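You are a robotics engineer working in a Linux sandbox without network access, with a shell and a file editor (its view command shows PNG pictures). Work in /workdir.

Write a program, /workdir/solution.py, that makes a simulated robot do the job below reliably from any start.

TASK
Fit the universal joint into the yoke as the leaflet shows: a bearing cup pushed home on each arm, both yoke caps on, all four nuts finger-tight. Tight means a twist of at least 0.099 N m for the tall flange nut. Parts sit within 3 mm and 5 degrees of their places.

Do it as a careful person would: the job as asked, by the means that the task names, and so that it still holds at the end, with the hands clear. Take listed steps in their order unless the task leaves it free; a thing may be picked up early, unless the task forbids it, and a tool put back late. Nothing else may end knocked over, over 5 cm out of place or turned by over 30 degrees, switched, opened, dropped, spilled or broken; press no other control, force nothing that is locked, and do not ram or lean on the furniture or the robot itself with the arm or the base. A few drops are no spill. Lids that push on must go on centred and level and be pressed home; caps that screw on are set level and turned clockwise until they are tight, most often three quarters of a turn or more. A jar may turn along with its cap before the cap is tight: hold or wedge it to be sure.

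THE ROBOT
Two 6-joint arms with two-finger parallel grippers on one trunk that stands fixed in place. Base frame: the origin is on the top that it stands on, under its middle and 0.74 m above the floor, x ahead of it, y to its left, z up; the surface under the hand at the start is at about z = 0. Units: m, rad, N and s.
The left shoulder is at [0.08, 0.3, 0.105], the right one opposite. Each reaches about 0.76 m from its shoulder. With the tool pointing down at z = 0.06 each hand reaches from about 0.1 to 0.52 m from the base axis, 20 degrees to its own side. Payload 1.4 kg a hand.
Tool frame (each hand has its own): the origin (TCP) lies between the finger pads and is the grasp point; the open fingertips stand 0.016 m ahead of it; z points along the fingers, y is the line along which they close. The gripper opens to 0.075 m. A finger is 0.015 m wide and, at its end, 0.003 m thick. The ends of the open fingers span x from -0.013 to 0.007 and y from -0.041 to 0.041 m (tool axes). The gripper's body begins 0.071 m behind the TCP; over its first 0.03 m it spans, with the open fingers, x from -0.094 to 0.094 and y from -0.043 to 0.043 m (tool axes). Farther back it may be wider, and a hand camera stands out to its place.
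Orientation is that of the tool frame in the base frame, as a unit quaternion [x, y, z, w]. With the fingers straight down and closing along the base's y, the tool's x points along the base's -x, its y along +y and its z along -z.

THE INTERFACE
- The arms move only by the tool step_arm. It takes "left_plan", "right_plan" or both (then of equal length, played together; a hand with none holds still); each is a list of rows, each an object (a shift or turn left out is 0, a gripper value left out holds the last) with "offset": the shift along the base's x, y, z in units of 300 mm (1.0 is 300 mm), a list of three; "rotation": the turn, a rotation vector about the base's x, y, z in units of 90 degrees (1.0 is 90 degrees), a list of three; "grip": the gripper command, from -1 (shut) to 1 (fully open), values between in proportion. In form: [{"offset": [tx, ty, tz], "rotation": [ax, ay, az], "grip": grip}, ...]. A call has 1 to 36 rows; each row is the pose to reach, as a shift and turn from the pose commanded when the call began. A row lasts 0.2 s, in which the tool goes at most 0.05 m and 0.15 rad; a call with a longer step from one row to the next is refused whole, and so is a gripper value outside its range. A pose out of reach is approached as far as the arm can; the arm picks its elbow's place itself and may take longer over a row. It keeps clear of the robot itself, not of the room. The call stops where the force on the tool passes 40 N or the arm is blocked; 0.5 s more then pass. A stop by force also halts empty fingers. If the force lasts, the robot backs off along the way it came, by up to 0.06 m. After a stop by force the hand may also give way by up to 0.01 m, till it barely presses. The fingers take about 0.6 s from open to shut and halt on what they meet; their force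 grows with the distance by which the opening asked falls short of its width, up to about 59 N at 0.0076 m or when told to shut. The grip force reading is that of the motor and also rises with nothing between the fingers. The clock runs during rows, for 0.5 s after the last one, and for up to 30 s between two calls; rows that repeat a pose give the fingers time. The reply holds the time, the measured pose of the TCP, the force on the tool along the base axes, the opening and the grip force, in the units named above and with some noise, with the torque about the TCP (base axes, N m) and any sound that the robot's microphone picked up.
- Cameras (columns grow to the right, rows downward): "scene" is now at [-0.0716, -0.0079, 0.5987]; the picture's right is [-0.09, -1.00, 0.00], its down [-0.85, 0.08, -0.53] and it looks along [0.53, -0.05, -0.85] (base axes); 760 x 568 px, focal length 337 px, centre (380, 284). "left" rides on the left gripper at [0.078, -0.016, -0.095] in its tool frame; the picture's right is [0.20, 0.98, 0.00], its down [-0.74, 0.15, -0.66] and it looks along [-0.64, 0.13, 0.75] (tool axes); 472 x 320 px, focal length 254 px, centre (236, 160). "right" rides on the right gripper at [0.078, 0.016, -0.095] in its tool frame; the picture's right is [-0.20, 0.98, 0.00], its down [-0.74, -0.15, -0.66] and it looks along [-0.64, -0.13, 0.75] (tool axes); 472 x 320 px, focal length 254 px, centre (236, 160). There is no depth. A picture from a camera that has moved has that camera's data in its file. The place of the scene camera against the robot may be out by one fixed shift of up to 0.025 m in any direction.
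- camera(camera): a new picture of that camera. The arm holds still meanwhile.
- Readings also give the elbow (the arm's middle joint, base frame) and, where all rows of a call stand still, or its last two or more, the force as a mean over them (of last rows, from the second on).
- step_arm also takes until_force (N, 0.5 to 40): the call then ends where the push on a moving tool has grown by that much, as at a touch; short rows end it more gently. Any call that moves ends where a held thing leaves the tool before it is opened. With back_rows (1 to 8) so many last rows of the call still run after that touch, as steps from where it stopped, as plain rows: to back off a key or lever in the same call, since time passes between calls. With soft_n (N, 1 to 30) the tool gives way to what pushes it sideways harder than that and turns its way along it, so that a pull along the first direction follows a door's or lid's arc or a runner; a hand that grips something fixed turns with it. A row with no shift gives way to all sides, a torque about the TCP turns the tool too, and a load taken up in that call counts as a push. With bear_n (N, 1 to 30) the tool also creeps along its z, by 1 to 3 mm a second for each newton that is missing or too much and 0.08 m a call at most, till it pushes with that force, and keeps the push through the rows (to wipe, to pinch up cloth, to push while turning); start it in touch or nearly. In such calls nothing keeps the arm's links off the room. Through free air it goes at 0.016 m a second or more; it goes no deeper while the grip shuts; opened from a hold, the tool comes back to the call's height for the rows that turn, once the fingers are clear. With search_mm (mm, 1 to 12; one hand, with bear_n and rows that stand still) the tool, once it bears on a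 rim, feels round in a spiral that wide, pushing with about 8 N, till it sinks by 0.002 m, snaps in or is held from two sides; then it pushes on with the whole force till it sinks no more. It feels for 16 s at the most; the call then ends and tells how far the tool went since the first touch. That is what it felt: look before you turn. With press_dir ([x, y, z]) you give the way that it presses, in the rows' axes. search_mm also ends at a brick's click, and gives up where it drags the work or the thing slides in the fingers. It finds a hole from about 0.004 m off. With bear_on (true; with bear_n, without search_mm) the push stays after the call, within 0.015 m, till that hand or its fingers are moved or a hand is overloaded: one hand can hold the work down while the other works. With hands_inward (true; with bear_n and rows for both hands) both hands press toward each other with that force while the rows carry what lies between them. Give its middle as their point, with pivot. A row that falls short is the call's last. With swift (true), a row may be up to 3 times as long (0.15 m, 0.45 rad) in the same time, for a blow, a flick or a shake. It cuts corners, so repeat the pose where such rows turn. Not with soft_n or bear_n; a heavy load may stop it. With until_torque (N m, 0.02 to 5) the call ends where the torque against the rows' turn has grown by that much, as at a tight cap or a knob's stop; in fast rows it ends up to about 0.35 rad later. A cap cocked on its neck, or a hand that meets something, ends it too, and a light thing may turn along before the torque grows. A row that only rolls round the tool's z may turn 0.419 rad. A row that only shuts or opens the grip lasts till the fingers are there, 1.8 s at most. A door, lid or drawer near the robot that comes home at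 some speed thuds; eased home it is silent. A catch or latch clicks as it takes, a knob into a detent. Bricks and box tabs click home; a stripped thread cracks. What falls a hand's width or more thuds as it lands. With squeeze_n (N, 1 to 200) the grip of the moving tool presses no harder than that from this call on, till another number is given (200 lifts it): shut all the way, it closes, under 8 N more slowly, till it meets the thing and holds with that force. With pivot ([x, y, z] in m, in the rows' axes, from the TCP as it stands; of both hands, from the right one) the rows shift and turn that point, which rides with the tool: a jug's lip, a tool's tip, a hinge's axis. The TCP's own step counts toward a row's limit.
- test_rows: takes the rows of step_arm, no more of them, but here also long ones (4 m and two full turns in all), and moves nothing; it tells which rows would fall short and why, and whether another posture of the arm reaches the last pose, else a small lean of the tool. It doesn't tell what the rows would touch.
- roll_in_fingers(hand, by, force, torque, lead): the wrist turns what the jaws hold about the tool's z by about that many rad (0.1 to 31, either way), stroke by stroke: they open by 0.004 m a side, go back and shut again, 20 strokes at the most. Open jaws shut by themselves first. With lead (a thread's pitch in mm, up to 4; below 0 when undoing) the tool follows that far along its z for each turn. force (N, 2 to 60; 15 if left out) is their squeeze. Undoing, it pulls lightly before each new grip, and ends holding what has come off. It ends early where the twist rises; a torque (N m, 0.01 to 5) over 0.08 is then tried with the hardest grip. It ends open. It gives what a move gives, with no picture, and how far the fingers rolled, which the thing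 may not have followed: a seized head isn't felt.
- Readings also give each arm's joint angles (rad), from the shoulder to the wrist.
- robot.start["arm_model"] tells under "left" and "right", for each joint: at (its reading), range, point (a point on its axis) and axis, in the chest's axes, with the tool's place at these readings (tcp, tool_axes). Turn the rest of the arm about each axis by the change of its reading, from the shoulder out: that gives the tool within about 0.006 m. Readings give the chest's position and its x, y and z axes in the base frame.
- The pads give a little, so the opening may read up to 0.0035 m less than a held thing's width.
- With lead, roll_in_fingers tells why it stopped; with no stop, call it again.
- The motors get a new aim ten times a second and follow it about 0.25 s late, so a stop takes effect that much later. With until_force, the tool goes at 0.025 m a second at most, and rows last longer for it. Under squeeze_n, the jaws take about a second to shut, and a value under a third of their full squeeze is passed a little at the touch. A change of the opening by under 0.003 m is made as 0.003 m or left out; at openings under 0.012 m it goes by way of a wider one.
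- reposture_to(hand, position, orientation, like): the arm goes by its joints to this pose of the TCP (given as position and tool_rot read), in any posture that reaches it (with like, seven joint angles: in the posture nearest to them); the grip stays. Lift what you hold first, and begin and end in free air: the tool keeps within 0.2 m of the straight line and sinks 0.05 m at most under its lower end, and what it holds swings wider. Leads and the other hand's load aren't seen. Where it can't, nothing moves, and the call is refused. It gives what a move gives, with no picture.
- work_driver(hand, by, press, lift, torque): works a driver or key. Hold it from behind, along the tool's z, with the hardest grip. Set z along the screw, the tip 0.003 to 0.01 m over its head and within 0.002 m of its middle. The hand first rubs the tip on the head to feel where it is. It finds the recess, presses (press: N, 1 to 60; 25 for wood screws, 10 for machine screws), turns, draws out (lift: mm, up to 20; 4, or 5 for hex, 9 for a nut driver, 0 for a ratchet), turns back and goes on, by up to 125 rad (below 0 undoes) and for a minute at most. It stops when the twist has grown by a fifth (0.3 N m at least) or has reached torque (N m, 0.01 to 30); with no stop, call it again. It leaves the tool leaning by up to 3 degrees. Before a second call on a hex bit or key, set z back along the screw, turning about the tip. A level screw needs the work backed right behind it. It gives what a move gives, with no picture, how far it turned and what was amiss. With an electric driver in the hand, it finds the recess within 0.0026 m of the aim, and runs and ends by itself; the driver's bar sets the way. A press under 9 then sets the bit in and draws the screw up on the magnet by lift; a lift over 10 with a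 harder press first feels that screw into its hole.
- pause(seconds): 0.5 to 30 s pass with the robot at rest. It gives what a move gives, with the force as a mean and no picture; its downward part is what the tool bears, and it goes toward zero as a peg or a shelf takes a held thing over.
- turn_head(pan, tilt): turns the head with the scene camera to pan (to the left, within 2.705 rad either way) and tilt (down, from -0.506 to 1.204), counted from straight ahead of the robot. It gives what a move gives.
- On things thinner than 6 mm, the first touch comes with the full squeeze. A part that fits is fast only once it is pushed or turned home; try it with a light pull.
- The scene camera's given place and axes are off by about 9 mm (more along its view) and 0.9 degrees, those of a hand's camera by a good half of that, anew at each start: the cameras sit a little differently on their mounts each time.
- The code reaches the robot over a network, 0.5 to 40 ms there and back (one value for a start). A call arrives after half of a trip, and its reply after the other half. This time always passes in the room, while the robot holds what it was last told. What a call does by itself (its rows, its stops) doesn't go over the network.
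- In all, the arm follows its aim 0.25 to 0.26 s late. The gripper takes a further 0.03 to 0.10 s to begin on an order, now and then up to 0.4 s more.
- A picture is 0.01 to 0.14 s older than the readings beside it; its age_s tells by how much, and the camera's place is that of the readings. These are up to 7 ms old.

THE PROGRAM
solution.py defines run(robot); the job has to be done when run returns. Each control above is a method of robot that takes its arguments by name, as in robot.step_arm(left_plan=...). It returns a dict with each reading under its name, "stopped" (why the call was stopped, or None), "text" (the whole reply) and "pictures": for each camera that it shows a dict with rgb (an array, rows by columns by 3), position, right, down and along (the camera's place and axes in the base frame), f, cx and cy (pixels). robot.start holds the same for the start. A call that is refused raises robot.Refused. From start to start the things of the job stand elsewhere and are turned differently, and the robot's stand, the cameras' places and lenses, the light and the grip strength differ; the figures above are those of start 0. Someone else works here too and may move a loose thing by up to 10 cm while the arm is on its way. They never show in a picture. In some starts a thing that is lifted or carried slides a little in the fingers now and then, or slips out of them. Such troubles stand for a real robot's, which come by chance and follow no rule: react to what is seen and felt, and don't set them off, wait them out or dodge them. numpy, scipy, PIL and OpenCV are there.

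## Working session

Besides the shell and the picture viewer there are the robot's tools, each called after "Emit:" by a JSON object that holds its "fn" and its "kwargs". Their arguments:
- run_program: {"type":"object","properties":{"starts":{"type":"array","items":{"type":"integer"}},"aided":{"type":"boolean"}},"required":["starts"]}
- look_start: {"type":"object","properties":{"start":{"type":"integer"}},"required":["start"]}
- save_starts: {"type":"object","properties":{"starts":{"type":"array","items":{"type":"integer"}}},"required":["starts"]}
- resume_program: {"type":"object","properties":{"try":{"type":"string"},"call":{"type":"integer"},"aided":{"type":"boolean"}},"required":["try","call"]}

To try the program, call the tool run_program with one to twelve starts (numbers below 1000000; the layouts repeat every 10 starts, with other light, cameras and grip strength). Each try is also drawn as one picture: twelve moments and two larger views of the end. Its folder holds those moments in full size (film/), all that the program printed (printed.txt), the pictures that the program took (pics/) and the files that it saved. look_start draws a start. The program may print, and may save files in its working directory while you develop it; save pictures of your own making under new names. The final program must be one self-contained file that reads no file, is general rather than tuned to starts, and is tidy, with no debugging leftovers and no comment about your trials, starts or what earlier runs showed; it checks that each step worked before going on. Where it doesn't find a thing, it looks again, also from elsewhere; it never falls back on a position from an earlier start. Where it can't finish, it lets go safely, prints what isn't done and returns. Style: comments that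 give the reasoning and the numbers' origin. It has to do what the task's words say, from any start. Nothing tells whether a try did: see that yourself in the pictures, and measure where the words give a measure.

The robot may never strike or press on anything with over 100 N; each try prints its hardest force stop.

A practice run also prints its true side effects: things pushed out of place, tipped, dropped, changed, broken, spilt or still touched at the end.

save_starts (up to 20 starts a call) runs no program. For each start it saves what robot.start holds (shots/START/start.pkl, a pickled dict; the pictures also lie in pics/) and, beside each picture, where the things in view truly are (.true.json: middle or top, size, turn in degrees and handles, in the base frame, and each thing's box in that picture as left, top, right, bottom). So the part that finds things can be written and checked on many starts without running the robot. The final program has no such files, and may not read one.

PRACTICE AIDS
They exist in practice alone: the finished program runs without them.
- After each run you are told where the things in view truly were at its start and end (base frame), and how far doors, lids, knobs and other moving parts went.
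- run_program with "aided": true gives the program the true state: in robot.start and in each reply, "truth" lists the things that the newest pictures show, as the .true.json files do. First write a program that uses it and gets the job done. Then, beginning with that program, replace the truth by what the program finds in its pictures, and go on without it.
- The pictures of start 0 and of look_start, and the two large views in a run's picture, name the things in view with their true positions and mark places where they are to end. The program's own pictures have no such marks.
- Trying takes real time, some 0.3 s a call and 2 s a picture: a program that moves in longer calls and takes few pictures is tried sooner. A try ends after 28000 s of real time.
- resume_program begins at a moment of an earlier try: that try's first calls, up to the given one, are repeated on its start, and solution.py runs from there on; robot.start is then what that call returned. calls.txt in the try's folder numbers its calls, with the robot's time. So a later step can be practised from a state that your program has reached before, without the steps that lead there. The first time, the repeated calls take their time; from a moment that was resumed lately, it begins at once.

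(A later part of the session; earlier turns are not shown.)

```bash
cd /workdir && cat src/scout.py src/bench.py
```

```text
# ---------------------------------------------------------------- finding things

SEARCH_RADIUS = 0.55        # round the yoke; what lies farther off belongs to the next work place


class Scout:
    """Finds things: first from the head, then from close by with a hand's camera."""

    def __init__(self, robot):
        self.link = Link(robot)
        self.hands = [Hand(self.link, side) for side in ("right", "left")]
        self.busy = None            # the hand that is not parked
        self.errand = None          # that hand, and the pose it was last sent to
        self.held = None            # the part in it; its place is the part's pose in the tool's frame
        self.visits = []            # (point, camera's place) of the close pictures of this search
        self.blanks = []            # points where a close picture showed no part
        self.head_error, self.bench, self.room = np.eye(4), None, None

    # ---- from the head

    def head_picture(self, pan):
        self.link.do("turn_head", pan=pan, tilt=1.1)
        return Picture(self.link.do("camera", camera="scene")["pictures"]["scene"])

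    def survey(self):
        """Find the yoke, take it to stand level on the bench, and map what is round it."""
        start = self.link.now["pictures"]
        pictures = [Picture(start["scene"]), self.head_picture(0.6), self.head_picture(-0.9)]
        for picture in pictures + [Picture(start[hand.side]) for hand in self.hands]:
            seen = find_yoke(picture)
            if seen is not None:
                break
        else:
            raise Trouble("the yoke is nowhere to be seen")
        yoke = lying_at(seen[:3, 3] * [1, 1, 0], heading(seen[:3, 0]))
        if picture in pictures:
            self.head_error = inverse(picture.told) @ yoke @ inverse(seen) @ picture.told
        self.bench = Bench(yoke)
        self.room = Room(self.hands, self.bench)
        pictures = [self.levelled(picture) for picture in pictures]
        self.bench.find_leaflet(pictures, self.room.outline())
        self.bench.find_walls(pictures, self.room.outline())
        for picture in pictures[::-1]:
            self.bench.chart(picture)
        for hand in self.hands:
            hand.home = self.room.waiting_posture(hand)
            if size(hand.home - hand.motors) > DEG:
                hand.run([hand.home] * 2)

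    def levelled(self, picture):
        """A head picture with its camera put where the yoke shows it to be."""
        yoke, picture.camera = self.bench.yoke, picture.told @ self.head_error
        match = picture.fit(single(YOKE), yoke, yoke, belief([8, 8, 3], [0.2, 0.2, 1]), self.bench.assembly()[1:],
                            reaches=(8, 6, 4, 3, 2, 2))
        if match.share > 0.45:
            picture.camera = yoke @ inverse(match.place) @ picture.camera
        return picture

    def rescan(self, point):
        self.bench.chart(self.levelled(self.head_picture(float(np.clip(heading(point + 0.2 * EX), -1.2, 1.2)))))

    # ---- getting about

    def load(self):
        return self.held and (self.held.kind.shape, self.held.place)

    def carried(self, picture):
        return [(self.held.kind.shape, picture.tool @ self.held.place)] if self.held else []

    def park(self):
        if self.busy:
            self.room.travel(self.busy, self.busy.from_motors(self.busy.home), OPENING)
        self.busy = None

    def go(self, hand, tool, width=None):
        if hand is not self.busy:
            self.park()
        self.busy, self.errand, hand.play = hand, (hand, tool), np.zeros(6)
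        joints = hand.chain.solve(tool)
        if hand.margin(joints) < 0:
            raise Trouble("the place is out of reach")
        self.room.travel(hand, joints, width, self.load())

    def views(self, hand, point, *distances, without=None):
        """Poses to look at a point from, their costs, and where the camera is in each."""
        tools, costs = self.room.views(hand, point, *distances)
        eyes = (tools @ hand.mount)[:, :3, 3]
        for shape, place in self.bench.assembly(without) + self.bench.leaflet:
            costs += 3 * shape.hides(carry(inverse(place), point), carry(inverse(place), eyes), 0.002)
        way = np.abs(hand.chain.solve(tools) - hand.joints) @ [0.2, 0.1, 0.1, 0.1, 0.1, 0.15]
        return tools, costs + way + 0.5 * (hand is not self.busy) + 0.7 * (not hand.calibrated), eyes

    def calibrate(self, hand):
        """Sight the yoke from postures as unlike as may be, and fit the arm's errors to that."""
        yoke, tried, sightings, pictures = self.bench.yoke, [], [], []
        other = self.hands[hand is self.hands[0]]
        while len(sightings) < 6 and len(tried) < 12:
            tools, costs, _ = self.views(hand, carry(yoke, 0.04 * EZ), (0.22, 0.26, 0.3))
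            if not len(tools):
                break
            joints = hand.chain.solve(tools)
            if tried:
                apart = np.linalg.norm((joints[:, None] - tried) * [2, 1, 1, 1, 1, 0.3], axis=-1)
                costs = 0.4 * costs - apart.min(1)
            tried.append(joints[costs.argmin()])
            self.go(hand, tools[costs.argmin()], OPENING)
            picture = hand.look(mend_mount=len(tried) < 4)
            match = self.bench.sight(picture, yoke, rough=len(sightings) < 3)
            if match.share > 0.5:
                sightings.append((picture.motors, inverse(picture.camera) @ match.place))
                picture.camera = yoke @ inverse(sightings[-1][1])
                pictures.append(picture)
                misses = hand.calibrate(yoke, sightings, other if other.calibrated else None)
        if len(sightings) < 3 or np.median(misses) > 2 * MM:
            raise Trouble(f"the {hand.side} hand gets no clear sight of the yoke")
        hand.calibrated = True
        if not other.calibrated:
            other.chain.base = other.told_base + hand.chain.base - hand.told_base
        for picture in pictures:
            self.bench.chart(picture)

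    def look(self, hand):
        """A hand's picture, tied to the yoke where enough of that shows from close by. Wrong fits stay under 0.6."""
        picture, yoke = hand.look(), self.bench.yoke
        picture.tied = False
        if size(picture.camera[:3, 3] - yoke[:3, 3]) < 0.33:
            expected = picture.tool @ inverse(hand.chain.tool(hand.joints - hand.play)) @ yoke      # by the motors alone
            match = self.bench.sight(picture, expected, self.carried(picture))
            picture.tied = match.share > 0.62 and match.count > 40
            if picture.tied:
                hand.correct(picture, yoke, match.place)
        return picture

    def visit(self, point, without=None, across=None):
        """A close picture of a point from a side that is new, and across a direction; None if no hand gets there."""
        options = []
        for hand in self.hands:
            tools, costs, eyes = self.views(hand, point, without=without)
            for before, eye in self.visits:
                costs += 2 * (size(before - point) < 0.04) * np.exp(-((eyes - eye) ** 2).sum(1) / 0.1 ** 2)
            if across is not None:
                costs += 3 * (unit(eyes - point) @ across) ** 2
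            options += [Choice(cost, hand, place=tool) for cost, tool in zip(costs, tools)]
        best = cheapest(options)
        if best.hand and not best.hand.calibrated:
            self.calibrate(best.hand)
            return self.visit(point, without, across)
        self.visits.append((point, (best.place @ best.hand.mount)[:3, 3] if best.hand else point))
        if best.hand is None:
            return None
        self.go(best.hand, best.place, OPENING)
        return self.look(best.hand)

    # ---- searching

    def doubt(self, points):
        """What speaks against looking at each point: its distance from the yoke, and earlier looks."""
        away = np.linalg.norm(points[..., :2] - self.bench.yoke[:2, 3], axis=-1)
        looks = [(point, 1.0) for point, _ in self.visits] + [(point, 0.5) for point in self.blanks]
        before = sum(weight * np.exp(-((points - point)[..., :2] ** 2).sum(-1) / 0.03 ** 2) for point, weight in looks)
        return np.where(away < SEARCH_RADIUS, 1.5 * away + before, np.inf)

    def find(self, kind, hint):
        """A loose part of this kind. The likeliest blobs come first, then a look from the head, then what was hidden."""
        bench, self.visits = self.bench, []
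        for attempt in range(30):
            known = [thing for thing in bench.loose if thing.kind is kind]
            if known:
                return min(known, key=lambda thing: size(thing.place[:3, 3] - hint))
            if attempt % 4 == 2:
                self.rescan(hint)
            if attempt == 18:
                bench.forget(bench.yoke[:3, 3], SEARCH_RADIUS)
            glimpses = [(misfit + self.doubt(point), point) for point, misfit in bench.glimpses(kind)]
            cost, point = min(glimpses, key=lambda entry: entry[0], default=(np.inf, None))
            if cost > 1.9 + 0.1 * attempt:
                hidden = bench.hiding_places()
                if not len(hidden):
                    continue
                point = hidden[np.argmin(self.doubt(hidden) + 3 * np.linalg.norm(hidden - hint, axis=1))]
            picture = self.visit(point)
            if picture is not None:
                self.take_in(picture, point, 1 - 0.007 * attempt)
        raise DeadEnd(f"no {kind.name} is to be found")

    def take_in(self, picture, point, least):
        """Chart a close picture and name the blob that is nearest to the point, if its merit is so high."""
        self.bench.chart(picture)
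        blobs = [middle for middle, _ in self.bench.glimpses(NUTS) if size((middle - point)[:2]) < 0.04]
        thing = self.bench.identify(picture, min(blobs, key=lambda middle: size(middle - point), default=point), least)
        if thing:
            self.bench.enter(thing)
        else:
            self.blanks.append(point)


# ---------------------------------------------------------------- the bench

CELL = 0.004
MAP_CORNER, MAP_CELLS = np.array([-0.5, -1.0]), (350, 500)      # all that the arms can reach
UNSEEN, GREEN, WOOD, PLATE, DARK, LIGHT = range(6)              # the last two: something lies there
AXIS = pose(AXIS_HEIGHT * MM * EZ)


def opened(mask, pixels):
    """The mask without what is narrower than so many pixels."""
    return cv2.morphologyEx(mask.astype(np.uint8), cv2.MORPH_OPEN, np.ones((pixels, pixels), np.uint8)) > 0


def grown(mask, pixels):
    return cv2.dilate(mask.astype(np.uint8), np.ones((2 * pixels + 1,) * 2, np.uint8)) > 0


def distance_from(mask):
    """Each cell's distance from the marked ones, below 0 among them."""
    outside, inside = (cv2.distanceTransform(m.astype(np.uint8), cv2.DIST_L2, 5) for m in (~mask, mask))
    return np.clip(outside - inside, -500, 500) * CELL


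def nearest_value(values, known):
    """For each cell, the value of the nearest known one."""
    return values[tuple(ndimage.distance_transform_edt(~known, return_distances=False, return_indices=True))]


def column_distance(beside, above):
    return np.hypot(np.maximum(beside, 0), np.maximum(above, 0)) + np.minimum(np.maximum(beside, above), 0)


def settled(place, before):
    """A part that has slid and turned on the bench to about this place has kept its height and its tilt."""
    step = gap(before, place)
    return nudged(before, step * [1, 1, 0, 0, 0, 1])


class Thing:
    def __init__(self, kind, place):
        self.kind, self.place = kind, place


class Bench:
    """What stands and lies round the robot, as the pictures have shown it.

    All places count from the yoke as the scene camera first showed it; each hand is tied to that.
    """

    def __init__(self, yoke):
        self.yoke, self.leaflet = yoke, []
        self.fitted, self.loose = [], []        # things in the yoke, and those that were seen from close by
        self.firm = []                          # fitted things that have no play left: they are marks, like the yoke
        self.cells = np.dstack([*(np.indices(MAP_CELLS) * CELL + MAP_CORNER[:, None, None]),
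                                np.full(MAP_CELLS, BOARD_TOP * MM)])
        self.labels = np.full(MAP_CELLS, UNSEEN, np.uint8)
        self.top, self.walls = np.ones(MAP_CELLS, bool), np.zeros(MAP_CELLS, bool)
        self.layers = []

    def index(self, points):
        return tuple(np.clip(((points[..., :2] - MAP_CORNER) / CELL + 0.5).astype(int), 0, np.array(MAP_CELLS) - 1).T)

    def near(self, point, radius):
        return np.linalg.norm(self.cells[..., :2] - point[:2], axis=-1) < radius

    def assembly(self, without=None):
        return [(YOKE, self.yoke)] + [(thing.kind.shape, thing.place) for thing in self.fitted if thing is not without]

    def sample(self, picture, image):
        """An image's value at each cell; 0 where the cell is out of view or seen too flatly."""
        offsets = self.cells - picture.camera[:3, 3]
        values = cv2.remap(image.astype(np.uint8), picture.project(self.cells).astype(np.float32), None, cv2.INTER_NEAREST)
        return values * (np.linalg.norm(offsets, axis=-1) < -2.6 * offsets[..., 2]) * (offsets @ picture.camera[:3, 2] > 0.02)

    # ---- tall things

    def gather(self, pictures, test, hidden, robot):
        """For each cell: 1 where a test of its pixel holds, -1 where it does not, 0 where no picture shows it."""
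        found = np.zeros(MAP_CELLS, np.uint8)
        for picture in pictures:
            values = self.sample(picture, (1 + test(picture)) * ~picture.cover(hidden, 0.012, robot))
            found = np.where(found > 0, found, values)
        return np.array([0, -1, 1], np.float32)[found]

    def find_leaflet(self, pictures, robot):
        """Its foot is a straight edge, 420 mm long, that faces the yoke and has bench past both ends."""
        bare = self.gather(pictures, lambda picture: picture.map("ground") > -0.2, self.assembly(), robot)
        around, best = self.cells[..., :2] - self.yoke[:2, 3], 0.5
        away, window = np.linalg.norm(around, axis=-1), np.dstack(np.indices((131, 131)) - 65) * CELL / MM
        for yaw in np.arange(-180, 0, 2) * DEG:
            u, v = np.moveaxis(window @ turn(yaw * EZ)[:2, :2], 2, 0)
            zones = [(abs(u) < 205) & (abs(v - 14) < 12), (abs(u) < 205) & (abs(v + 14) < 12),
                     (abs(abs(u) - 228) < 14) & (abs(v - 10) < 8)]
            kernel = sum(share * zone / zone.sum() for share, zone in zip((-0.4, 0.3, 0.3), zones))
            scores = cv2.filter2D(bare, -1, kernel) * (away < 0.42) * (around @ turn(yaw * EZ)[:2, 1] > 0.7 * away)
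            if scores.max() > best:
                best, foot = scores.max(), self.cells[np.unravel_index(scores.argmax(), MAP_CELLS)] * [1, 1, 0]
                self.leaflet = [(LEAFLET, lying_at(foot, yaw) @ pose(-LEAFLET.corners[:, 1].min() * EY))]

    def find_walls(self, pictures, robot):
        """Whatever else is wide and pale is taken to be tall. The floor is browner than the walls."""
        def is_pale(picture):
            tint = cv2.blur(picture.tint, (7, 7))
            return (np.abs(tint[..., 0] - 0.08) < 0.115) & (tint[..., 1] < -0.12) & (picture.light > 0.45)

        green = opened(self.gather(pictures, lambda picture: picture.like("green") > 0.5, self.leaflet, robot) > 0, 8)
        outline = cv2.convexHull(cv2.findNonZero(green.astype(np.uint8)))
        self.top = cv2.fillConvexPoly(np.zeros(MAP_CELLS, np.uint8), outline, 1) > 0
        pale = self.gather(pictures, is_pale, self.assembly() + self.leaflet, robot)
        beyond = nearest_value(pale, (pale != 0) & ~grown(self.top, 5)) > 0
        self.walls = opened(np.where(self.top, pale > 0, beyond), 16)
        self.refresh()

    # ---- low things

    def chart(self, picture):
        """Enter what a picture shows: bare bench, and blobs small enough to be a part."""
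        grounds = np.array([picture.like("green", 1.3), picture.like("wood"), picture.like("blue")])
        labels = (GREEN + grounds.argmax(0)).astype(np.uint8)
        # Bright metal mirrors the colour it lies on, but it stands out from the light around it.
        pixels_a_mm = picture.f * MM / picture.camera[2, 3]
        usual = cv2.medianBlur(np.clip(picture.light * 80, 0, 255).astype(np.uint8), 2 * int(20 * pixels_a_mm) + 1) / 80
        odd = (grounds.max(0) < 0.3) | (picture.light < 0.3) | (np.abs(picture.light - usual) > 0.3 * usual + 0.05)
        stroke = max(2, int(2.5 * pixels_a_mm))
        odd = ~opened(~opened(odd, 2), stroke)
        upper = Shape()
        upper.pieces = YOKE.pieces[1:]      # a part may lie on the plate
        hidden = picture.cover([(upper, self.yoke)] + self.assembly()[1:], 0.002) | picture.cover(self.leaflet, 0.006)
        known = picture.cover([(thing.kind.shape, thing.place) for thing in self.loose], 0.006)
        cut = picture.cover(picture.fingers(), 0.002)
        cut[:2], cut[-2:], cut[:, :2], cut[:, -2:] = True, True, True, True
        count, blobs, boxes, middles = cv2.connectedComponentsWithStats(
            opened(odd & ~hidden & ~known & ~cut, stroke + 1).astype(np.uint8))
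        depths = carry(inverse(picture.camera), picture.on_level(middles, 0.008))[:, 2]
        unsure = boxes[:, 2:4].max(1) * depths / picture.f > 0.11      # the spider is the widest part, 77 mm
        unsure[blobs[grown(cut, 2)]], unsure[0] = True, False
        labels[blobs > 0] = np.where(picture.light < 0.75, DARK, LIGHT)[blobs > 0]
        labels[hidden | known | cut | grown(unsure[blobs], stroke)] = UNSEEN
        seen = self.sample(picture, labels)
        self.labels = np.where(seen > 0, seen, self.labels)
        self.refresh()

    def clear_round(self, thing):
        """From now on the thing's own shape stands for it, and for its blob."""
        close = self.near(thing.place[:3, 3], thing.kind.shape.reach + 0.03)
        close[close] = thing.kind.shape.distance(carry(inverse(thing.place), self.cells[close])) < 0.02
        self.labels[close] = nearest_value(self.labels, np.isin(self.labels, (GREEN, WOOD, PLATE)))[close]
        self.refresh()

    def enter(self, thing):
        self.loose = [other for other in self.loose if size((other.place - thing.place)[:3, 3]) > 0.012] + [thing]
        self.clear_round(thing)

    def forget(self, point, radius):
        """What lies there is no longer known; the board is taken to be where it was."""
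        self.labels[self.near(point, radius) & (self.labels != WOOD)] = UNSEEN
        self.refresh()

    def hiding_places(self):
        """Points of the bench that no picture has shown, and that nothing is known to stand on."""
        points = self.cells[::4, ::4][(opened(self.labels == UNSEEN, 4) & self.top & ~self.walls)[::4, ::4]]
        for shape, place in self.assembly() + self.leaflet:
            points = points[shape.distance(carry(inverse(place), points + 0.004 * EZ)) > 0.006]
        return points

    def refresh(self):
        """Distances from the walls, from the board, and from where a part does or may lie (27 mm at most)."""
        low = opened(self.labels == UNSEEN, 3) | (self.labels >= DARK)
        self.layers = [(distance_from(self.walls) - 0.015, 9.0), (distance_from(low), 0.027),
                       (distance_from(opened(self.labels == WOOD, 4)), BOARD_TOP * MM)]

    def footing(self, picture, shape, place):
        """A part's pose moved along the line of sight to the height of what shows round its foot."""
        ray, lowest = (place - picture.camera)[:3, 3], carry(place, shape.corners)[:, 2].min()
        moved = {top: pose(ray * (top * MM - lowest) / ray[2]) @ place for top in (0, BOARD_TOP, PLATE_TOP)}
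        if (np.abs((inverse(self.yoke) @ moved[PLATE_TOP])[:2, 3]) < YOKE.pieces[0][0].max(0)[:2] + MM).all():
            return moved[PLATE_TOP]
        ring = circle([*moved[BOARD_TOP][:2, 3], BOARD_TOP * MM], EZ, shape.reach + MM, 48)
        x, y = picture.project(ring[picture.visible(ring, self.assembly() + [(shape, moved[BOARD_TOP])])]).astype(int).T
        return moved[BOARD_TOP if picture.like("wood")[y, x].sum() > picture.like("green")[y, x].sum() else 0]

    def glimpses(self, kind):
        """Each blob's middle, and how unlike that kind of part it is."""
        count, blobs = cv2.connectedComponents(grown((self.labels >= DARK) & self.top, 1).astype(np.uint8))
        for k in range(1, count):
            cells = (blobs == k) & (self.labels >= DARK)
            if cells.sum() >= 4:
                light = np.mean(self.labels[cells] == LIGHT)
                shade = light if kind is CAPS else max(0.0, 1 - 4 * light)
                yield self.cells[cells].mean(0), abs(math.log(cells.sum() * CELL ** 2 / kind.area)) + 1.5 * shade

    def locate(self, picture, kind, place, radius, tilts=(), spread=20, tries=1):
        """The merit and the match of a loose part that shows within so many metres of a pose.

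        Along the line of sight it may be off by the spread (mm). With a merit above 1 the part is there.
        A large part counts for more, as its edges are less likely to fit by chance.
        """
        pieces, others, ray = single(kind.shape), self.assembly(), (place - picture.camera)[:3, 3]
        turns = [angle * DEG * EZ for angle in (-4, 0, 4)] + list(tilts)
        places = [nudged(place, np.r_[unit(ray) * depth * MM, vector]) for depth in (-4, 0, 4) for vector in turns]
        firmness, results = belief([spread, spread, 2.5], [10, 10, 5] if len(tilts) else [0.7, 0.7, 5]), [(0.0, None)]
        for _, start in picture.search(pieces, places, 2 + int(radius * picture.f / size(ray)), others, alone=True)[:tries]:
            match = picture.fit(pieces, start, pose(place[:3, 3], start[:3, :3]), firmness, others)
            score = picture.slide(picture.template(pieces, match.place, others, alone=True), 0)[0]
            if match.count > 30:
                results.append((match.share + score + 0.11 * math.log(kind.area / NUTS.area), match))
        return max(results, key=lambda result: result[0])

    def identify(self, picture, point, least=1.0):
        """The part that a close picture shows at about this point, or None. It may lean on something."""
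        pixel, guesses = picture.project(point), []
        radius = int(0.022 * picture.f / size(point - picture.camera[:3, 3]))
        for kind in KINDS:
            found = []
            for rest, period in kind.looks:
                foot = picture.on_level(pixel, rest[2, 3] + 0.004) - rest[2, 3] * EZ     # between bench and board
                places = [lying_at(foot, yaw) @ rest for yaw in np.arange(0, period, 10 * DEG)]
                found += picture.search(single(kind.shape), places, radius, self.assembly(), alone=True)[:2]
            for _, start in sorted(found, key=lambda entry: -entry[0])[:4]:
                start = self.footing(picture, kind.shape, start)
                merit, match = self.locate(picture, kind, start, 0.003)
                if match:       # a part that is half hidden, or a lying nut, is a few lines that many things have
                    merit -= 0.5 * np.mean(~picture.visible(carry(start, kind.shape.corners), self.assembly()))
                    merit -= 0.1 * (kind is NUTS and abs(start[2, 2]) < 0.5)
                    guesses.append((merit, kind, settled(match.place, start)))
        merit, kind, place = max(guesses, key=lambda guess: guess[0], default=(0, None, None))
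        if 0.6 < merit < 1.25:
            tilts = np.vstack([circle((0, 0, 0), EZ, angle * DEG, 8) for angle in (20, 40)])
            leaning, match = self.locate(picture, kind, place, 0.006, tilts)
            if leaning > max(merit, 1) + 0.2:
                merit, place = leaning, self.footing(picture, kind.shape, match.place)
        return Thing(kind, place) if merit > least else None

    def sight(self, picture, expected, carried=(), rough=False):
        """The yoke as a hand's picture shows it. The hand is off by a few mm; if rough, by up to 6 degrees and 20 mm."""
        pieces = single(YOKE) + [(thing.kind.shape, inverse(self.yoke) @ thing.place) for thing in self.firm]
        others = [(thing.kind.shape, thing.place) for thing in self.fitted if thing not in self.firm] + list(carried)
        depths, angles, pixels, firmness, reaches = (((-20, -10, 0, 10, 20), (-6, 0, 6), 70, belief(20, 4), (10, 8, 6, 4, 3, 2, 2))
                                                     if rough else ((-4, 0, 4), (0,), 16, belief(3, 0.5), (3, 3, 2, 2)))
        places = [pose(picture.camera[:3, 2] * depth * MM) @ expected @ spin(angle * DEG * EZ) for depth in depths for angle in angles]
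        starts = [start for _, start in picture.search(pieces, places, pixels, others, level=False)[:3 if rough else 2]]
        return max((picture.fit(pieces, start, expected, firmness, others, reaches) for start in starts or [expected]),
                   key=lambda match: match.share)

    # ---- room

    def distance(self, points, without=None):
        """How far each point is from the bench and from all on it. What is known less well counts as nearer."""
        room, cells = points[:, 2].copy(), self.index(points)
        for beside, top in self.layers:
            room = np.minimum(room, column_distance(beside[cells], points[:, 2] - top))
        solids = [(*solid, 0.0) for solid in self.assembly(without)] + [(*solid, 0.008) for solid in self.leaflet]
        for thing in self.loose:
            if thing is not without:
                solids.append((thing.kind.shape, thing.place, 0.002))
            if thing.kind is CUPS and thing.place[2, 3] > 0.019:
                solids.append((CRADLE, lying_at(thing.place[:3, 3], heading(thing.place[:3, 0])), 0.0))
        for shape, place, doubt in solids:
            near = np.flatnonzero(np.linalg.norm(points - place[:3, 3], axis=1) - shape.reach - doubt < np.minimum(room, 0.09))
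            room[near] = np.minimum(room[near], shape.distance(carry(inverse(place), points[near])) - doubt)
        return room


def find_yoke(picture):
    """The best match of the yoke round any yellow blob (its rest for the spider), or None."""
    _, _, boxes, middles = cv2.connectedComponentsWithStats((picture.like("yellow", 1.3) > 0.4).astype(np.uint8))
    found = []
    for middle in middles[1:][boxes[1:, 4] > 30]:
        point = picture.on_level(middle, (AXIS_HEIGHT - 12) * MM) * [1, 1, 0]
        if size(point) < 0.6:
            found += picture.search(single(YOKE), [lying_at(point, yaw * DEG) for yaw in range(-180, 0, 6)], 8)[:1]
    score, start = max(found, key=lambda entry: entry[0], default=(0, None))
    if score < 0.12:
        return None
    return picture.fit(single(YOKE), start, start, belief([20, 20, 15], [0.5, 0.5, 10]), reaches=(4, 3, 3, 2, 2)).place
```

```bash
cd /workdir && cat src/arm.py src/kinds.py
```

```text
# ---------------------------------------------------------------- arms

MOVING = [0, 1, 3, 4, 5, 6]     # the third of the seven joints listed is a dummy
UPRIGHT = np.array([0, 0, 0, 0, math.pi / 2, 0])    # the joints' readings with the arm straight up
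LIMIT_BERTH = 0.05              # rad kept from a joint's end: the arm's aim lies about that far off
SPRINGS = np.array([350, 350, 350, 11, 13, 8.0])    # N m a joint gives per rad that it lags
OPENING = 0.075


class Trouble(Exception):
    """A step did not go as planned."""


class DeadEnd(Exception):
    """Trying again would not help."""


def chained(points, axes, angles):
    """How each link of a chain moves when its joints turn by these angles."""
    cross, angles = np.cross(np.eye(3), axes[:, None]), np.asarray(angles)[..., None, None]
    turns = np.eye(3) + np.sin(angles) * cross + (1 - np.cos(angles)) * (cross @ cross)
    moves = np.zeros(turns.shape[:-2] + (4, 4))
    moves[..., :3, :3], moves[..., 3, 3] = turns, 1
    moves[..., :3, 3] = points - (turns @ points[..., None])[..., 0]
    for k in range(1, len(axes)):
        moves[..., k, :, :] = moves[..., k - 1, :, :] @ moves[..., k, :, :]
    return moves


class Chain:
    """An arm's geometry, from the robot's own description. All methods take many postures at once.

    Angles count from the upright arm. That lies in one plane, and its last two axes meet in the wrist.
    """

    AXES = np.array([EZ, EY, EY, EY, EX, EZ])

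    def __init__(self, model, chest):
        points, axes = np.array(model["point"])[MOVING] + chest, unit(np.array(model["axis"])[MOVING])
        moves = chained(points, axes, UPRIGHT - np.array(model["at"])[MOVING])
        self.signs = np.sign(((moves[:, :3, :3] @ axes[..., None])[..., 0] * self.AXES).sum(1))
        self.limits = np.sort(self.angles(np.array(model["range"]).T), axis=0)
        self.limits[0, 2] = 0.35        # at 0.24 rad the arm is straight, and small moves take the elbow far
        self.base = points[0] * [1, 1, 0]
        self.points = (np.array([carry(*pair) for pair in zip(moves, points)]) - self.base) * [1, 0, 1]
        self.points[4:] = self.points[5, 0], 0, self.points[4, 2]
        self.tip = pose((carry(moves[5], np.add(model["tcp"], chest)) - self.base) * [1, 0, 1])

    def angles(self, readings):
        return (np.asarray(readings)[..., MOVING] - UPRIGHT) * self.signs

    def hinges(self, joints):
        """A point of each joint's axis, the axes, and the tool's pose."""
        moves = chained(self.points, self.AXES, joints)
        moves[..., :3, 3] += self.base
        turns = moves[..., :3, :3]
        return ((turns @ self.points[..., None])[..., 0] + moves[..., :3, 3], (turns @ self.AXES[..., None])[..., 0],
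                moves[..., 5, :, :] @ self.tip)

    def tool(self, joints):
        return self.hinges(joints)[2]

    def planar(self):
        """Shoulder, upper arm, forearm and wrist link as complex numbers z + ix: a pitch multiplies them."""
        flat = self.points[1:5, 2] + 1j * self.points[1:5, 0]
        return flat[0], np.diff(flat)

    def levers(self, joints):
        """The moment of a unit weight at the wrist about each joint."""
        outward = (self.planar()[1] * np.exp(1j * np.cumsum(joints[..., 1:4], axis=-1))).imag
        levers = np.zeros(joints.shape)
        levers[..., 1:4] = np.cumsum(outward[..., ::-1], axis=-1)[..., ::-1]
        return levers

    def solve(self, places):
        """Joints for these tool poses, with the elbow up; NaN where the arm is too short."""
        places = np.asarray(places)
        axes = places[..., :3, :3]
        wrist = places[..., :3, 3] + axes @ (self.points[5] - self.tip[:3, 3]) - self.base
        bearing = np.arctan2(wrist[..., 1], wrist[..., 0])
        cos, sin = np.cos(bearing), np.sin(bearing)
        normal = cos[..., None] * axes[..., 1, :] - sin[..., None] * axes[..., 0, :]    # the plane's, in tool axes
        pitch = np.arctan2(cos * axes[..., 0, 2] + sin * axes[..., 1, 2], axes[..., 2, 2])
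        root, (upper, fore, last) = self.planar()
        span = wrist[..., 2] + 1j * np.hypot(wrist[..., 0], wrist[..., 1]) - root - last * np.exp(1j * pitch)
        with np.errstate(invalid="ignore"):
            elbow = np.arccos((abs(span) ** 2 - abs(upper) ** 2 - abs(fore) ** 2) / (2 * abs(upper * fore)))
            elbow -= np.angle(fore / upper)
            shoulder = np.angle(span / (upper + fore * np.exp(1j * elbow)))
            return np.stack([bearing, shoulder, elbow, wrap(pitch - shoulder - elbow),
                             -np.arcsin(normal[..., 2]), np.arctan2(normal[..., 0], normal[..., 1])], -1)


class Link:
    """The robot, and its newest readings."""

    def __init__(self, robot):
        self.robot, self.now = robot, dict(robot.start)

    def do(self, control, **arguments):
        try:
            reply = getattr(self.robot, control)(**arguments)
        except self.robot.Refused as refusal:
            raise Trouble(f"{control} was refused: {refusal}") from None
        self.now.update(reply)
        return reply


class Hand:
    """One arm with its gripper and camera. Poses in and out are true ones, not the motors' readings."""

    def __init__(self, link, side):
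        self.link, self.side = link, side
        self.chain = Chain(link.now["arm_model"][side], np.array(link.now["chest position"]))
        self.told_base = self.chain.base
        self.errors = np.zeros(12)      # each joint's offset, and its sag for each metre of lever
        self.play = np.zeros(6)         # what the last sighting showed beyond that, in the joints
        self.calibrated = False
        self.bench_tint = None
        self.grip, self.aim = 1.0, self.motors
        self.home = self.motors         # where it waits; at the start it stands clear of everything
        picture = Picture(link.now["pictures"][side])
        self.told_mount = inverse(self.read) @ picture.told
        self.mount, self.mount_share = self.told_mount, 0.6
        self.find_fingers(picture)

    def reading(self, name):
        return self.link.now[f"{self.side}_{name}"]

    @property
    def width(self):
        return self.reading("grip_width")

    @property
    def read(self):
        return pose(self.reading("position") + self.chain.base - self.told_base,
                    Rotation.from_quat(self.reading("tool_rot")).as_matrix())

    @property
    def motors(self):
        """The tool's pose is read more finely than the joints, so the joints are reckoned from it."""
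        rough, fine = self.chain.angles(self.reading("joint angles")), self.chain.solve(self.read)
        return fine if np.abs(fine - rough).max() < 0.05 else rough

    def bend(self, joints, errors=None):
        errors = self.errors if errors is None else errors
        return errors[:6] + errors[6:12] * self.chain.levers(joints)

    def from_motors(self, motors):
        return motors + self.bend(motors) + self.play

    def to_motors(self, joints):
        return joints - self.play - self.bend(joints - self.errors[:6])

    @property
    def joints(self):
        return self.from_motors(self.motors)

    @property
    def place(self):
        return self.chain.tool(self.joints)

    def margin(self, joints):
        """How far the motors stay from their limits; far below 0 where there is no posture."""
        with np.errstate(invalid="ignore"):
            motors = self.to_motors(joints)
        room = np.minimum(motors - self.chain.limits[0], self.chain.limits[1] - motors).min(-1)
        return np.nan_to_num(room, nan=-9.0)

    # ---- seeing

    def fingers(self):
        return [(FINGERS[side], pose(side * self.width / 2 * EY)) for side in (1, -1)]

    def find_fingers(self, picture):
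        """The fingers are in every picture: where they show tells how the camera truly sits."""
        picture = picture.seen_from(self.told_mount)
        starts = [pose(self.told_mount[:3, 2] * depth * MM) for depth in range(-12, 13, 4)]
        for _, start in picture.search(self.fingers(), starts, 26, level=False)[:4]:
            match = picture.fit(self.fingers(), start, np.eye(4), belief(4, 0.3), reaches=(6, 4, 3, 2, 2))
            if match.share > self.mount_share:
                self.mount, self.mount_share = inverse(match.place) @ self.told_mount, match.share

    def look(self, mend_mount=False):
        picture = Picture(self.link.do("camera", camera=self.side)["pictures"][self.side], self.bench_tint)
        if mend_mount:
            self.find_fingers(picture)
        self.bench_tint = picture.bench_tint
        picture.motors, picture.tool = self.motors, self.place
        picture.camera = picture.tool @ self.mount
        picture.in_front = [(shape, inverse(self.mount) @ T) for shape, T in self.fingers()]
        return picture

    def calibrate(self, target, sightings, known=None):
        """Fit the joints' errors and the base's place to sightings of a known pose.

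        Each sighting is (motors, that pose in the camera's frame). Gives how far each is then off.
        A hand that is known already tells where the trunk stands.
        """
        motors, seen = (np.array(column) for column in zip(*sightings))
        self.chain.base = self.told_base + (known.chain.base - known.told_base if known else 0)
        # Offsets of a few degrees, sag of about one, a camera known to a millimetre, and the
        # scene camera's error, which all places on the bench have in common.
        spreads = np.r_[np.full(12, 3 * DEG), np.full(3, 0.7 * MM), np.full(3, 0.3 * DEG), np.full(2, 0.003 if known else 0.015)]

        def misses(scaled):
            x = scaled * spreads
            places = self.chain.tool(motors + self.bend(motors, x)) @ nudged(self.mount, x[12:18]) @ seen
            shifts = places[:, :3, 3] + np.r_[x[18:], 0] - target[:3, 3]
            turns = turn_vector(places[:, :3, :3] @ target[:3, :3].T)
            return np.r_[shifts.ravel() / (0.6 * MM), turns.ravel() / (0.3 * DEG), scaled]

        fitted = least_squares(misses, np.zeros(20), loss="soft_l1", f_scale=2)
        x = fitted.x * spreads
        self.errors, self.play, self.chain.base = x[:12], np.zeros(6), self.chain.base + np.r_[x[18:], 0]
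        return np.linalg.norm(fitted.fun[:3 * len(motors)].reshape(-1, 3), axis=1) * 0.6 * MM

    def correct(self, picture, true, seen):
        """A fixed thing at its true pose showed as if at another: the hand is off by the difference."""
        shift = true @ inverse(seen)
        picture.tool, picture.camera = shift @ picture.tool, shift @ picture.camera
        joints = self.chain.solve(picture.tool)
        if np.isfinite(joints).all():
            self.play = joints - picture.motors - self.bend(picture.motors)

    # ---- its own room

    def body(self, width):
        """The gripper, the wrist and the camera as balls in the tool's frame: x, y, z, radius."""
        camera, stalk = self.mount[:3, 3] - 0.009 * self.mount[:3, 2], np.array([-0.014, 0, -0.125])
        groups = [(grid((-82, -44, -4), (-31, 0, 31), [-70]) * MM, 14),
                  (grid((-62, -30, -2), np.array([-1, 1]) * (width / 2 / MM + 14), [-60]) * MM, 13),
                  (grid([-44], [0], (-100, -135, -170, -205)) * MM, 36),
                  (np.linspace(stalk, camera, 4)[1:3], 11), ([camera], 20)]
        return np.vstack([np.c_[points, np.full(len(points), radius * MM)] for points, radius in groups])

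    def balls(self, joints, width=OPENING):
        """For each posture the centres of the hand's balls, then 7 of the forearm, then 4 of the upper arm; and radii.

        The forearm runs 60 mm beside the elbow, and the housing of the wrist's motor stands out by 110 mm.
        """
        points, axes, tools = self.chain.hinges(np.reshape(joints, (-1, 6)))
        body, (_, shoulder, elbow, end, wrist, _) = self.body(width), points.swapaxes(0, 1)
        corner = elbow + 0.17 * (end - elbow) - 0.2 * np.cross(axes[:, 2], end - elbow)
        links = [*(wrist - out * axes[:, 4] for out in (0.04, 0.083)), *np.linspace(corner, end, 5), *np.linspace(shoulder, elbow, 6)[2:]]
        return (np.concatenate([carry_each(tools, body[:, :3]), np.stack(links, 1)], 1),
                np.r_[body[:, 3], 0.032, 0.032, np.full(9, 0.043)])

    # ---- moving

    def aimed(self, pressing=True):
        return self.from_motors(self.aim) if pressing else self.joints

    def run(self, path, width=None, pressing=False, **options):
        """Send rows through these postures; gives why the move ended early, or None.

        Rows count from the arm's own aim, which lies a little off where it stands. In free air that
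        lag is kept, so each move takes out the miss of the one before. While pressing it must not
        add up, so then the rows count from the posture that was last aimed at.
        """
        if width is not None:
            self.grip = float(np.clip(2 * width / OPENING - 1, -1, 1))
        stations = [self.aim if pressing else self.motors]
        for motors in self.to_motors(np.array(path)):       # a row may go 0.05 m and 0.15 rad at most
            step = gap(*self.chain.tool([stations[-1], motors]))
            turning = max(size(step[3:]), np.abs(motors - stations[-1])[[0, 5]].sum())
            count = 1 + int(max(size(step[:3]) / 0.044, turning / (0.4 if options.get("swift") else 0.14)))
            stations += list(np.linspace(stations[-1], motors, count + 1)[1:])
        for first in range(0, len(stations) - 1, 36):
            here, *places = self.chain.tool(stations[first:first + 37])
            rows = [{"offset": (step[:3] / 0.3).tolist(), "rotation": (step[3:] / (math.pi / 2)).tolist(),
                     "grip": self.grip} for step in (gap(here, there).round(7) for there in places)]
            reply = self.link.do("step_arm", **{self.side + "_plan": rows}, **options)
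            ending = reply["stopped"] or ("out of reach" if "out of reach" in reply["text"] else None)
            if ending:
                self.aim = self.motors
                return ending
        self.aim = stations[-1]
        return None

    def glide(self, *places, pace=0.012, rest=2, pressing=False, **options):
        """Go on straight lines through the poses, so far in a row, and rest for some rows."""
        poses, last = [], self.chain.tool(self.aimed(pressing))
        for place in places:
            step = gap(last, place)
            count = max(1, math.ceil(size(step[:3]) / pace), math.ceil(size(step[3:]) / 0.135))
            poses += [nudged(last, step * (k + 1) / count) for k in range(count)]
            last = place
        path = self.chain.solve(poses)
        if self.margin(path).min() < -0.02:
            raise Trouble("a straight move is out of reach")
        return self.run(list(path) + [path[-1]] * rest, pressing=pressing, **options)

    def roll(self, place):
        """Roll to a pose near by, the way round that the last joint allows, with the TCP on a straight line."""
        ends = np.array([self.joints, self.chain.solve(place)])
        tools = self.chain.tool(np.linspace(*ends, 2 + int(np.abs(ends[1] - ends[0])[[0, 5]].sum() / 0.33)))
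        tools[:, :3, 3] = np.linspace(*tools[[0, -1], :3, 3], len(tools))
        return self.run([*self.chain.solve(tools[1:]), ends[1], ends[1]], swift=True)

    def open_to(self, width, **options):
        return self.run([self.aimed()], width, pressing=True, **options)

    def press(self, place, force, sway=np.zeros((2, 3)), pressing=True):
        """Go to a pose and press with the fingertips: aim beyond it by what each joint's spring needs for its share.

        On the way the hand goes round an ellipse with the two half-axes of sway, which swells and dies away.
        """
        joints = self.chain.solve(place)
        if self.margin(joints) < -0.02:
            return "out of reach"
        points, axes, _ = self.chain.hinges(joints)
        aim = joints + np.cross(axes, carry(place, FINGER_SKIN[0] * EZ) - points) @ force / SPRINGS
        shares = np.linspace(0, 1, 21 if sway.any() else 6)[1:, None]
        offsets = np.c_[np.sin(5 * math.pi * shares), np.cos(5 * math.pi * shares)] @ sway * np.clip(5 * (1 - shares), 0, 1)
        swaying = np.nan_to_num(self.chain.solve([pose(offset) @ place for offset in offsets]) - joints)
        start = self.aimed(pressing)
        return self.run(list(start + np.minimum(1.3 * shares, 1) * (aim - start) + swaying) + [aim], pressing=pressing)


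# ---------------------------------------------------------------- how the parts lie and are held

SIGHT = np.array([-0.6, 0, 0.8])        # from a hand's camera to its fingertips, in the tool's axes


def hanging(yaw, pitch=0.0):
    """Axes of a tool that points down, its camera looking toward yaw; pitch leans the fingers that way."""
    return turn(yaw * EZ) @ turn(-pitch * EY) @ np.diag([-1.0, 1, -1])


def finger_points(width):
    one = FINGER_SKIN + width / 2 * EY
    return np.vstack([one, one * [1, -1, 1]])


class Grasps:
    """Poses of the tool in a part's frame, the part's width between the pads, and what speaks against each."""

    def __init__(self, entries):
        self.poses, self.widths, self.costs = (np.array(column, float) for column in zip(*entries))

    def tilted(self, angle):
        """The same with the part turned about the line between the pads."""
        return Grasps(zip([spin(angle * T[:3, 1]) @ T for T in self.poses], self.widths, self.costs))


def pinches(yaw, contacts, pitches=range(0, 360, 10), spots=((0, 12), (3.5, 12.6), (-3.5, 12.6))):
    """Tool poses that put a spot of the pads, 3 to 4 mm inside their edge, on a point of the part."""
    return [pose(np.array(contact) * MM - axes @ (x, 0, z) * MM, axes) for contact in contacts for x, z in spots
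            for axes in (hanging(yaw * DEG, pitch * DEG) for pitch in pitches)]


def cup_grasps():
    """The pads touch a cup along a line, which has to be long enough even where the hand is a millimetre off.

    A cup that the camera sees end on shows poorly how it sits in the fingers.
    """
    line = np.outer(np.linspace(1 - CUP_HALF, CUP_HALF - CUP_SEAL, 65), EX) * MM       # a point each 0.2 mm
    for T in pinches(0, [(x, 0, 0) for x in (-6.3, -4.5, -2, 3)]):
        x, _, z = carry(inverse(T), line).T / MM
        covered = 0.2 * np.sum((np.abs(x) < 6) & (z < 14.8))
        if covered > 3.9:
            end_on = abs(T[0, :3] @ SIGHT) > math.cos(22 * DEG)
            yield T, 2 * CUP_RADIUS * MM, 6 / covered - 0.4 + 0.8 * end_on


def cap_grasps():
    """Across the bridge or a leg; or end to end, which leaves the fingers only 4 mm a side to spare.

    A cap that the camera sees end on, or that is held far from its middle, shows poorly how it sits.
    """
    for x, z, cost in ((0, 6.3, 0.0), (19, 3, 0.15), (-19, 3, 0.15)):
        for T in pinches(0, [(x, 0, z)]):
            yield T, 16 * MM, cost + 1.2 * (T[0, :3] @ SIGHT) ** 8
    for T in pinches(90, [(0, 0, 0)]):
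        yield T, 66 * MM, 0.8


def nut_grasps():
    """By two flats, or less well by two corners; 1.5 mm above the middle the tips stay off the flange."""
    for yaw, width, cost in ((0, 13, 0.0), (90, 15, 1.0)):
        for T in pinches(yaw, [(0, 0, 1.5)]):
            yield T, width * MM, cost + 0.3 * (1 + T[2, 2])


def spider_grasps():
    """Only a leaning pad's corner gets down to the hub between two arms. Held by an arm, it may droop."""
    for T in pinches(0, [(30, 0, 0)], spots=[(0, 11)]):
        yield T, 16 * MM, 2.0
    for pitch in (35, 40, 45):
        for T in pinches(45, [(-0.7, -0.7, 3)], [pitch], [(7, 15.8)]):
            yield T, 34 * MM, abs(pitch - 40) / 20


def pushes():
    """Poses of the shut fingers with their tips, and nothing else, against the plane x = 0 from behind."""
    skin = finger_points(0)
    for lean, azimuth, twist in grid((0, 20, 40, 55, 65, 80), range(0, 360, 30), range(0, 360, 30)) * DEG:
        axes = turn(azimuth * EX) @ hanging(0, math.pi / 2 - lean) @ turn(twist * EZ)
        points = skin @ axes.T
        foremost = points[:, 0] > points[:, 0].max() - 0.5 * MM
        if skin[foremost, 2].min() > 15 * MM:
            yield pose(-points[foremost].mean(0), axes)


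def shoves():
    """Poses of the shut fingers with their tips over the origin and their lowest point on the plane z = 0."""
    for yaw, pitch, lean in grid(range(0, 360, 15), range(-40, 61, 10), range(-45, 46, 15)) * DEG:
        tool = pose(axes=hanging(yaw, pitch) @ turn(lean * EX)) @ pose(-FINGER_SKIN[0] * EZ)
        yield pose(-carry(tool, finger_points(0))[:, 2].min() * EZ) @ tool


class Kind:
    """A kind of part. Each rest is (turn vector in degrees, height in mm, degrees of yaw after which it repeats).

    Put down leaning by one of the tilts, half of what would topple it, it still falls on the face meant.
    In the last rest it may be found turned about its own z by one of the rolls.
    """

    def __init__(self, name, shape, area, weight, symmetries, rests, tilts, grasps, rolls=()):
        self.name, self.shape, self.weight = name, shape, weight        # N, from its volume in steel
        self.area = area * MM * MM      # what it covers of the bench
        self.tilts = [0.0] + [sign * tilt * DEG for tilt in tilts for sign in (1, -1)]
        self.symmetries, self.grasps = np.array(symmetries), Grasps(grasps)
        self.rests = [(pose(height * MM * EZ, turn(np.array(vector) * DEG)), period * DEG) for vector, height, period in rests]
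        self.looks = self.rests + [(self.rests[-1][0] @ spin(roll * DEG * EZ), self.rests[-1][1]) for roll in rolls]

    def at_rest(self, place):
        """The rest on the bare bench that is nearest to a pose."""
        options = [(rest, place @ symmetry) for rest, _ in self.rests for symmetry in self.symmetries]
        rest, place = max(options, key=lambda option: option[0][2, :3] @ option[1][2, :3])
        return lying_at(place[:3, 3] * [1, 1, 0], turn_vector(place[:3, :3] @ rest[:3, :3].T)[2]) @ rest


def turns_about(axis, count):
    return [spin(2 * math.pi * k / count * axis) for k in range(count)]


SPIDERS = Kind("spider", SPIDER, 2800, 2.8, [a @ b for a in turns_about(EZ, 4) for b in turns_about(EX, 2)],
               [((0, 0, 0), 12, 90)], [], spider_grasps())
CUPS = Kind("cup", CUP, 700, 0.5, turns_about(EX, 24),
            [((0, 0, 0), CUP_RADIUS, 360), ((0, -90, 0), CUP_HALF, 15), ((0, 90, 0), CUP_HALF, 15)], [17], cup_grasps())
CAPS = Kind("cap", CAP, 1700, 1.0, turns_about(EZ, 2),
            [((0, 0, 0), CAP_HEIGHT / 2, 180), ((180, 0, 0), CAP_HEIGHT / 2, 180), ((90, 0, 0), 8, 360)], [20], cap_grasps())
NUTS = Kind("nut", NUT, 280, 0.1, turns_about(EZ, 6),
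            [((0, 0, 0), NUT_HEIGHT / 2, 60), ((180, 0, 0), NUT_HEIGHT / 2, 60), ((93, 0, 0), 7.3, 360)], [15, 28],
            nut_grasps(), rolls=[-20, 20])
KINDS, PUSHES, SHOVES = (SPIDERS, CAPS, CUPS, NUTS), np.array(list(pushes())), np.array(list(shoves()))
```

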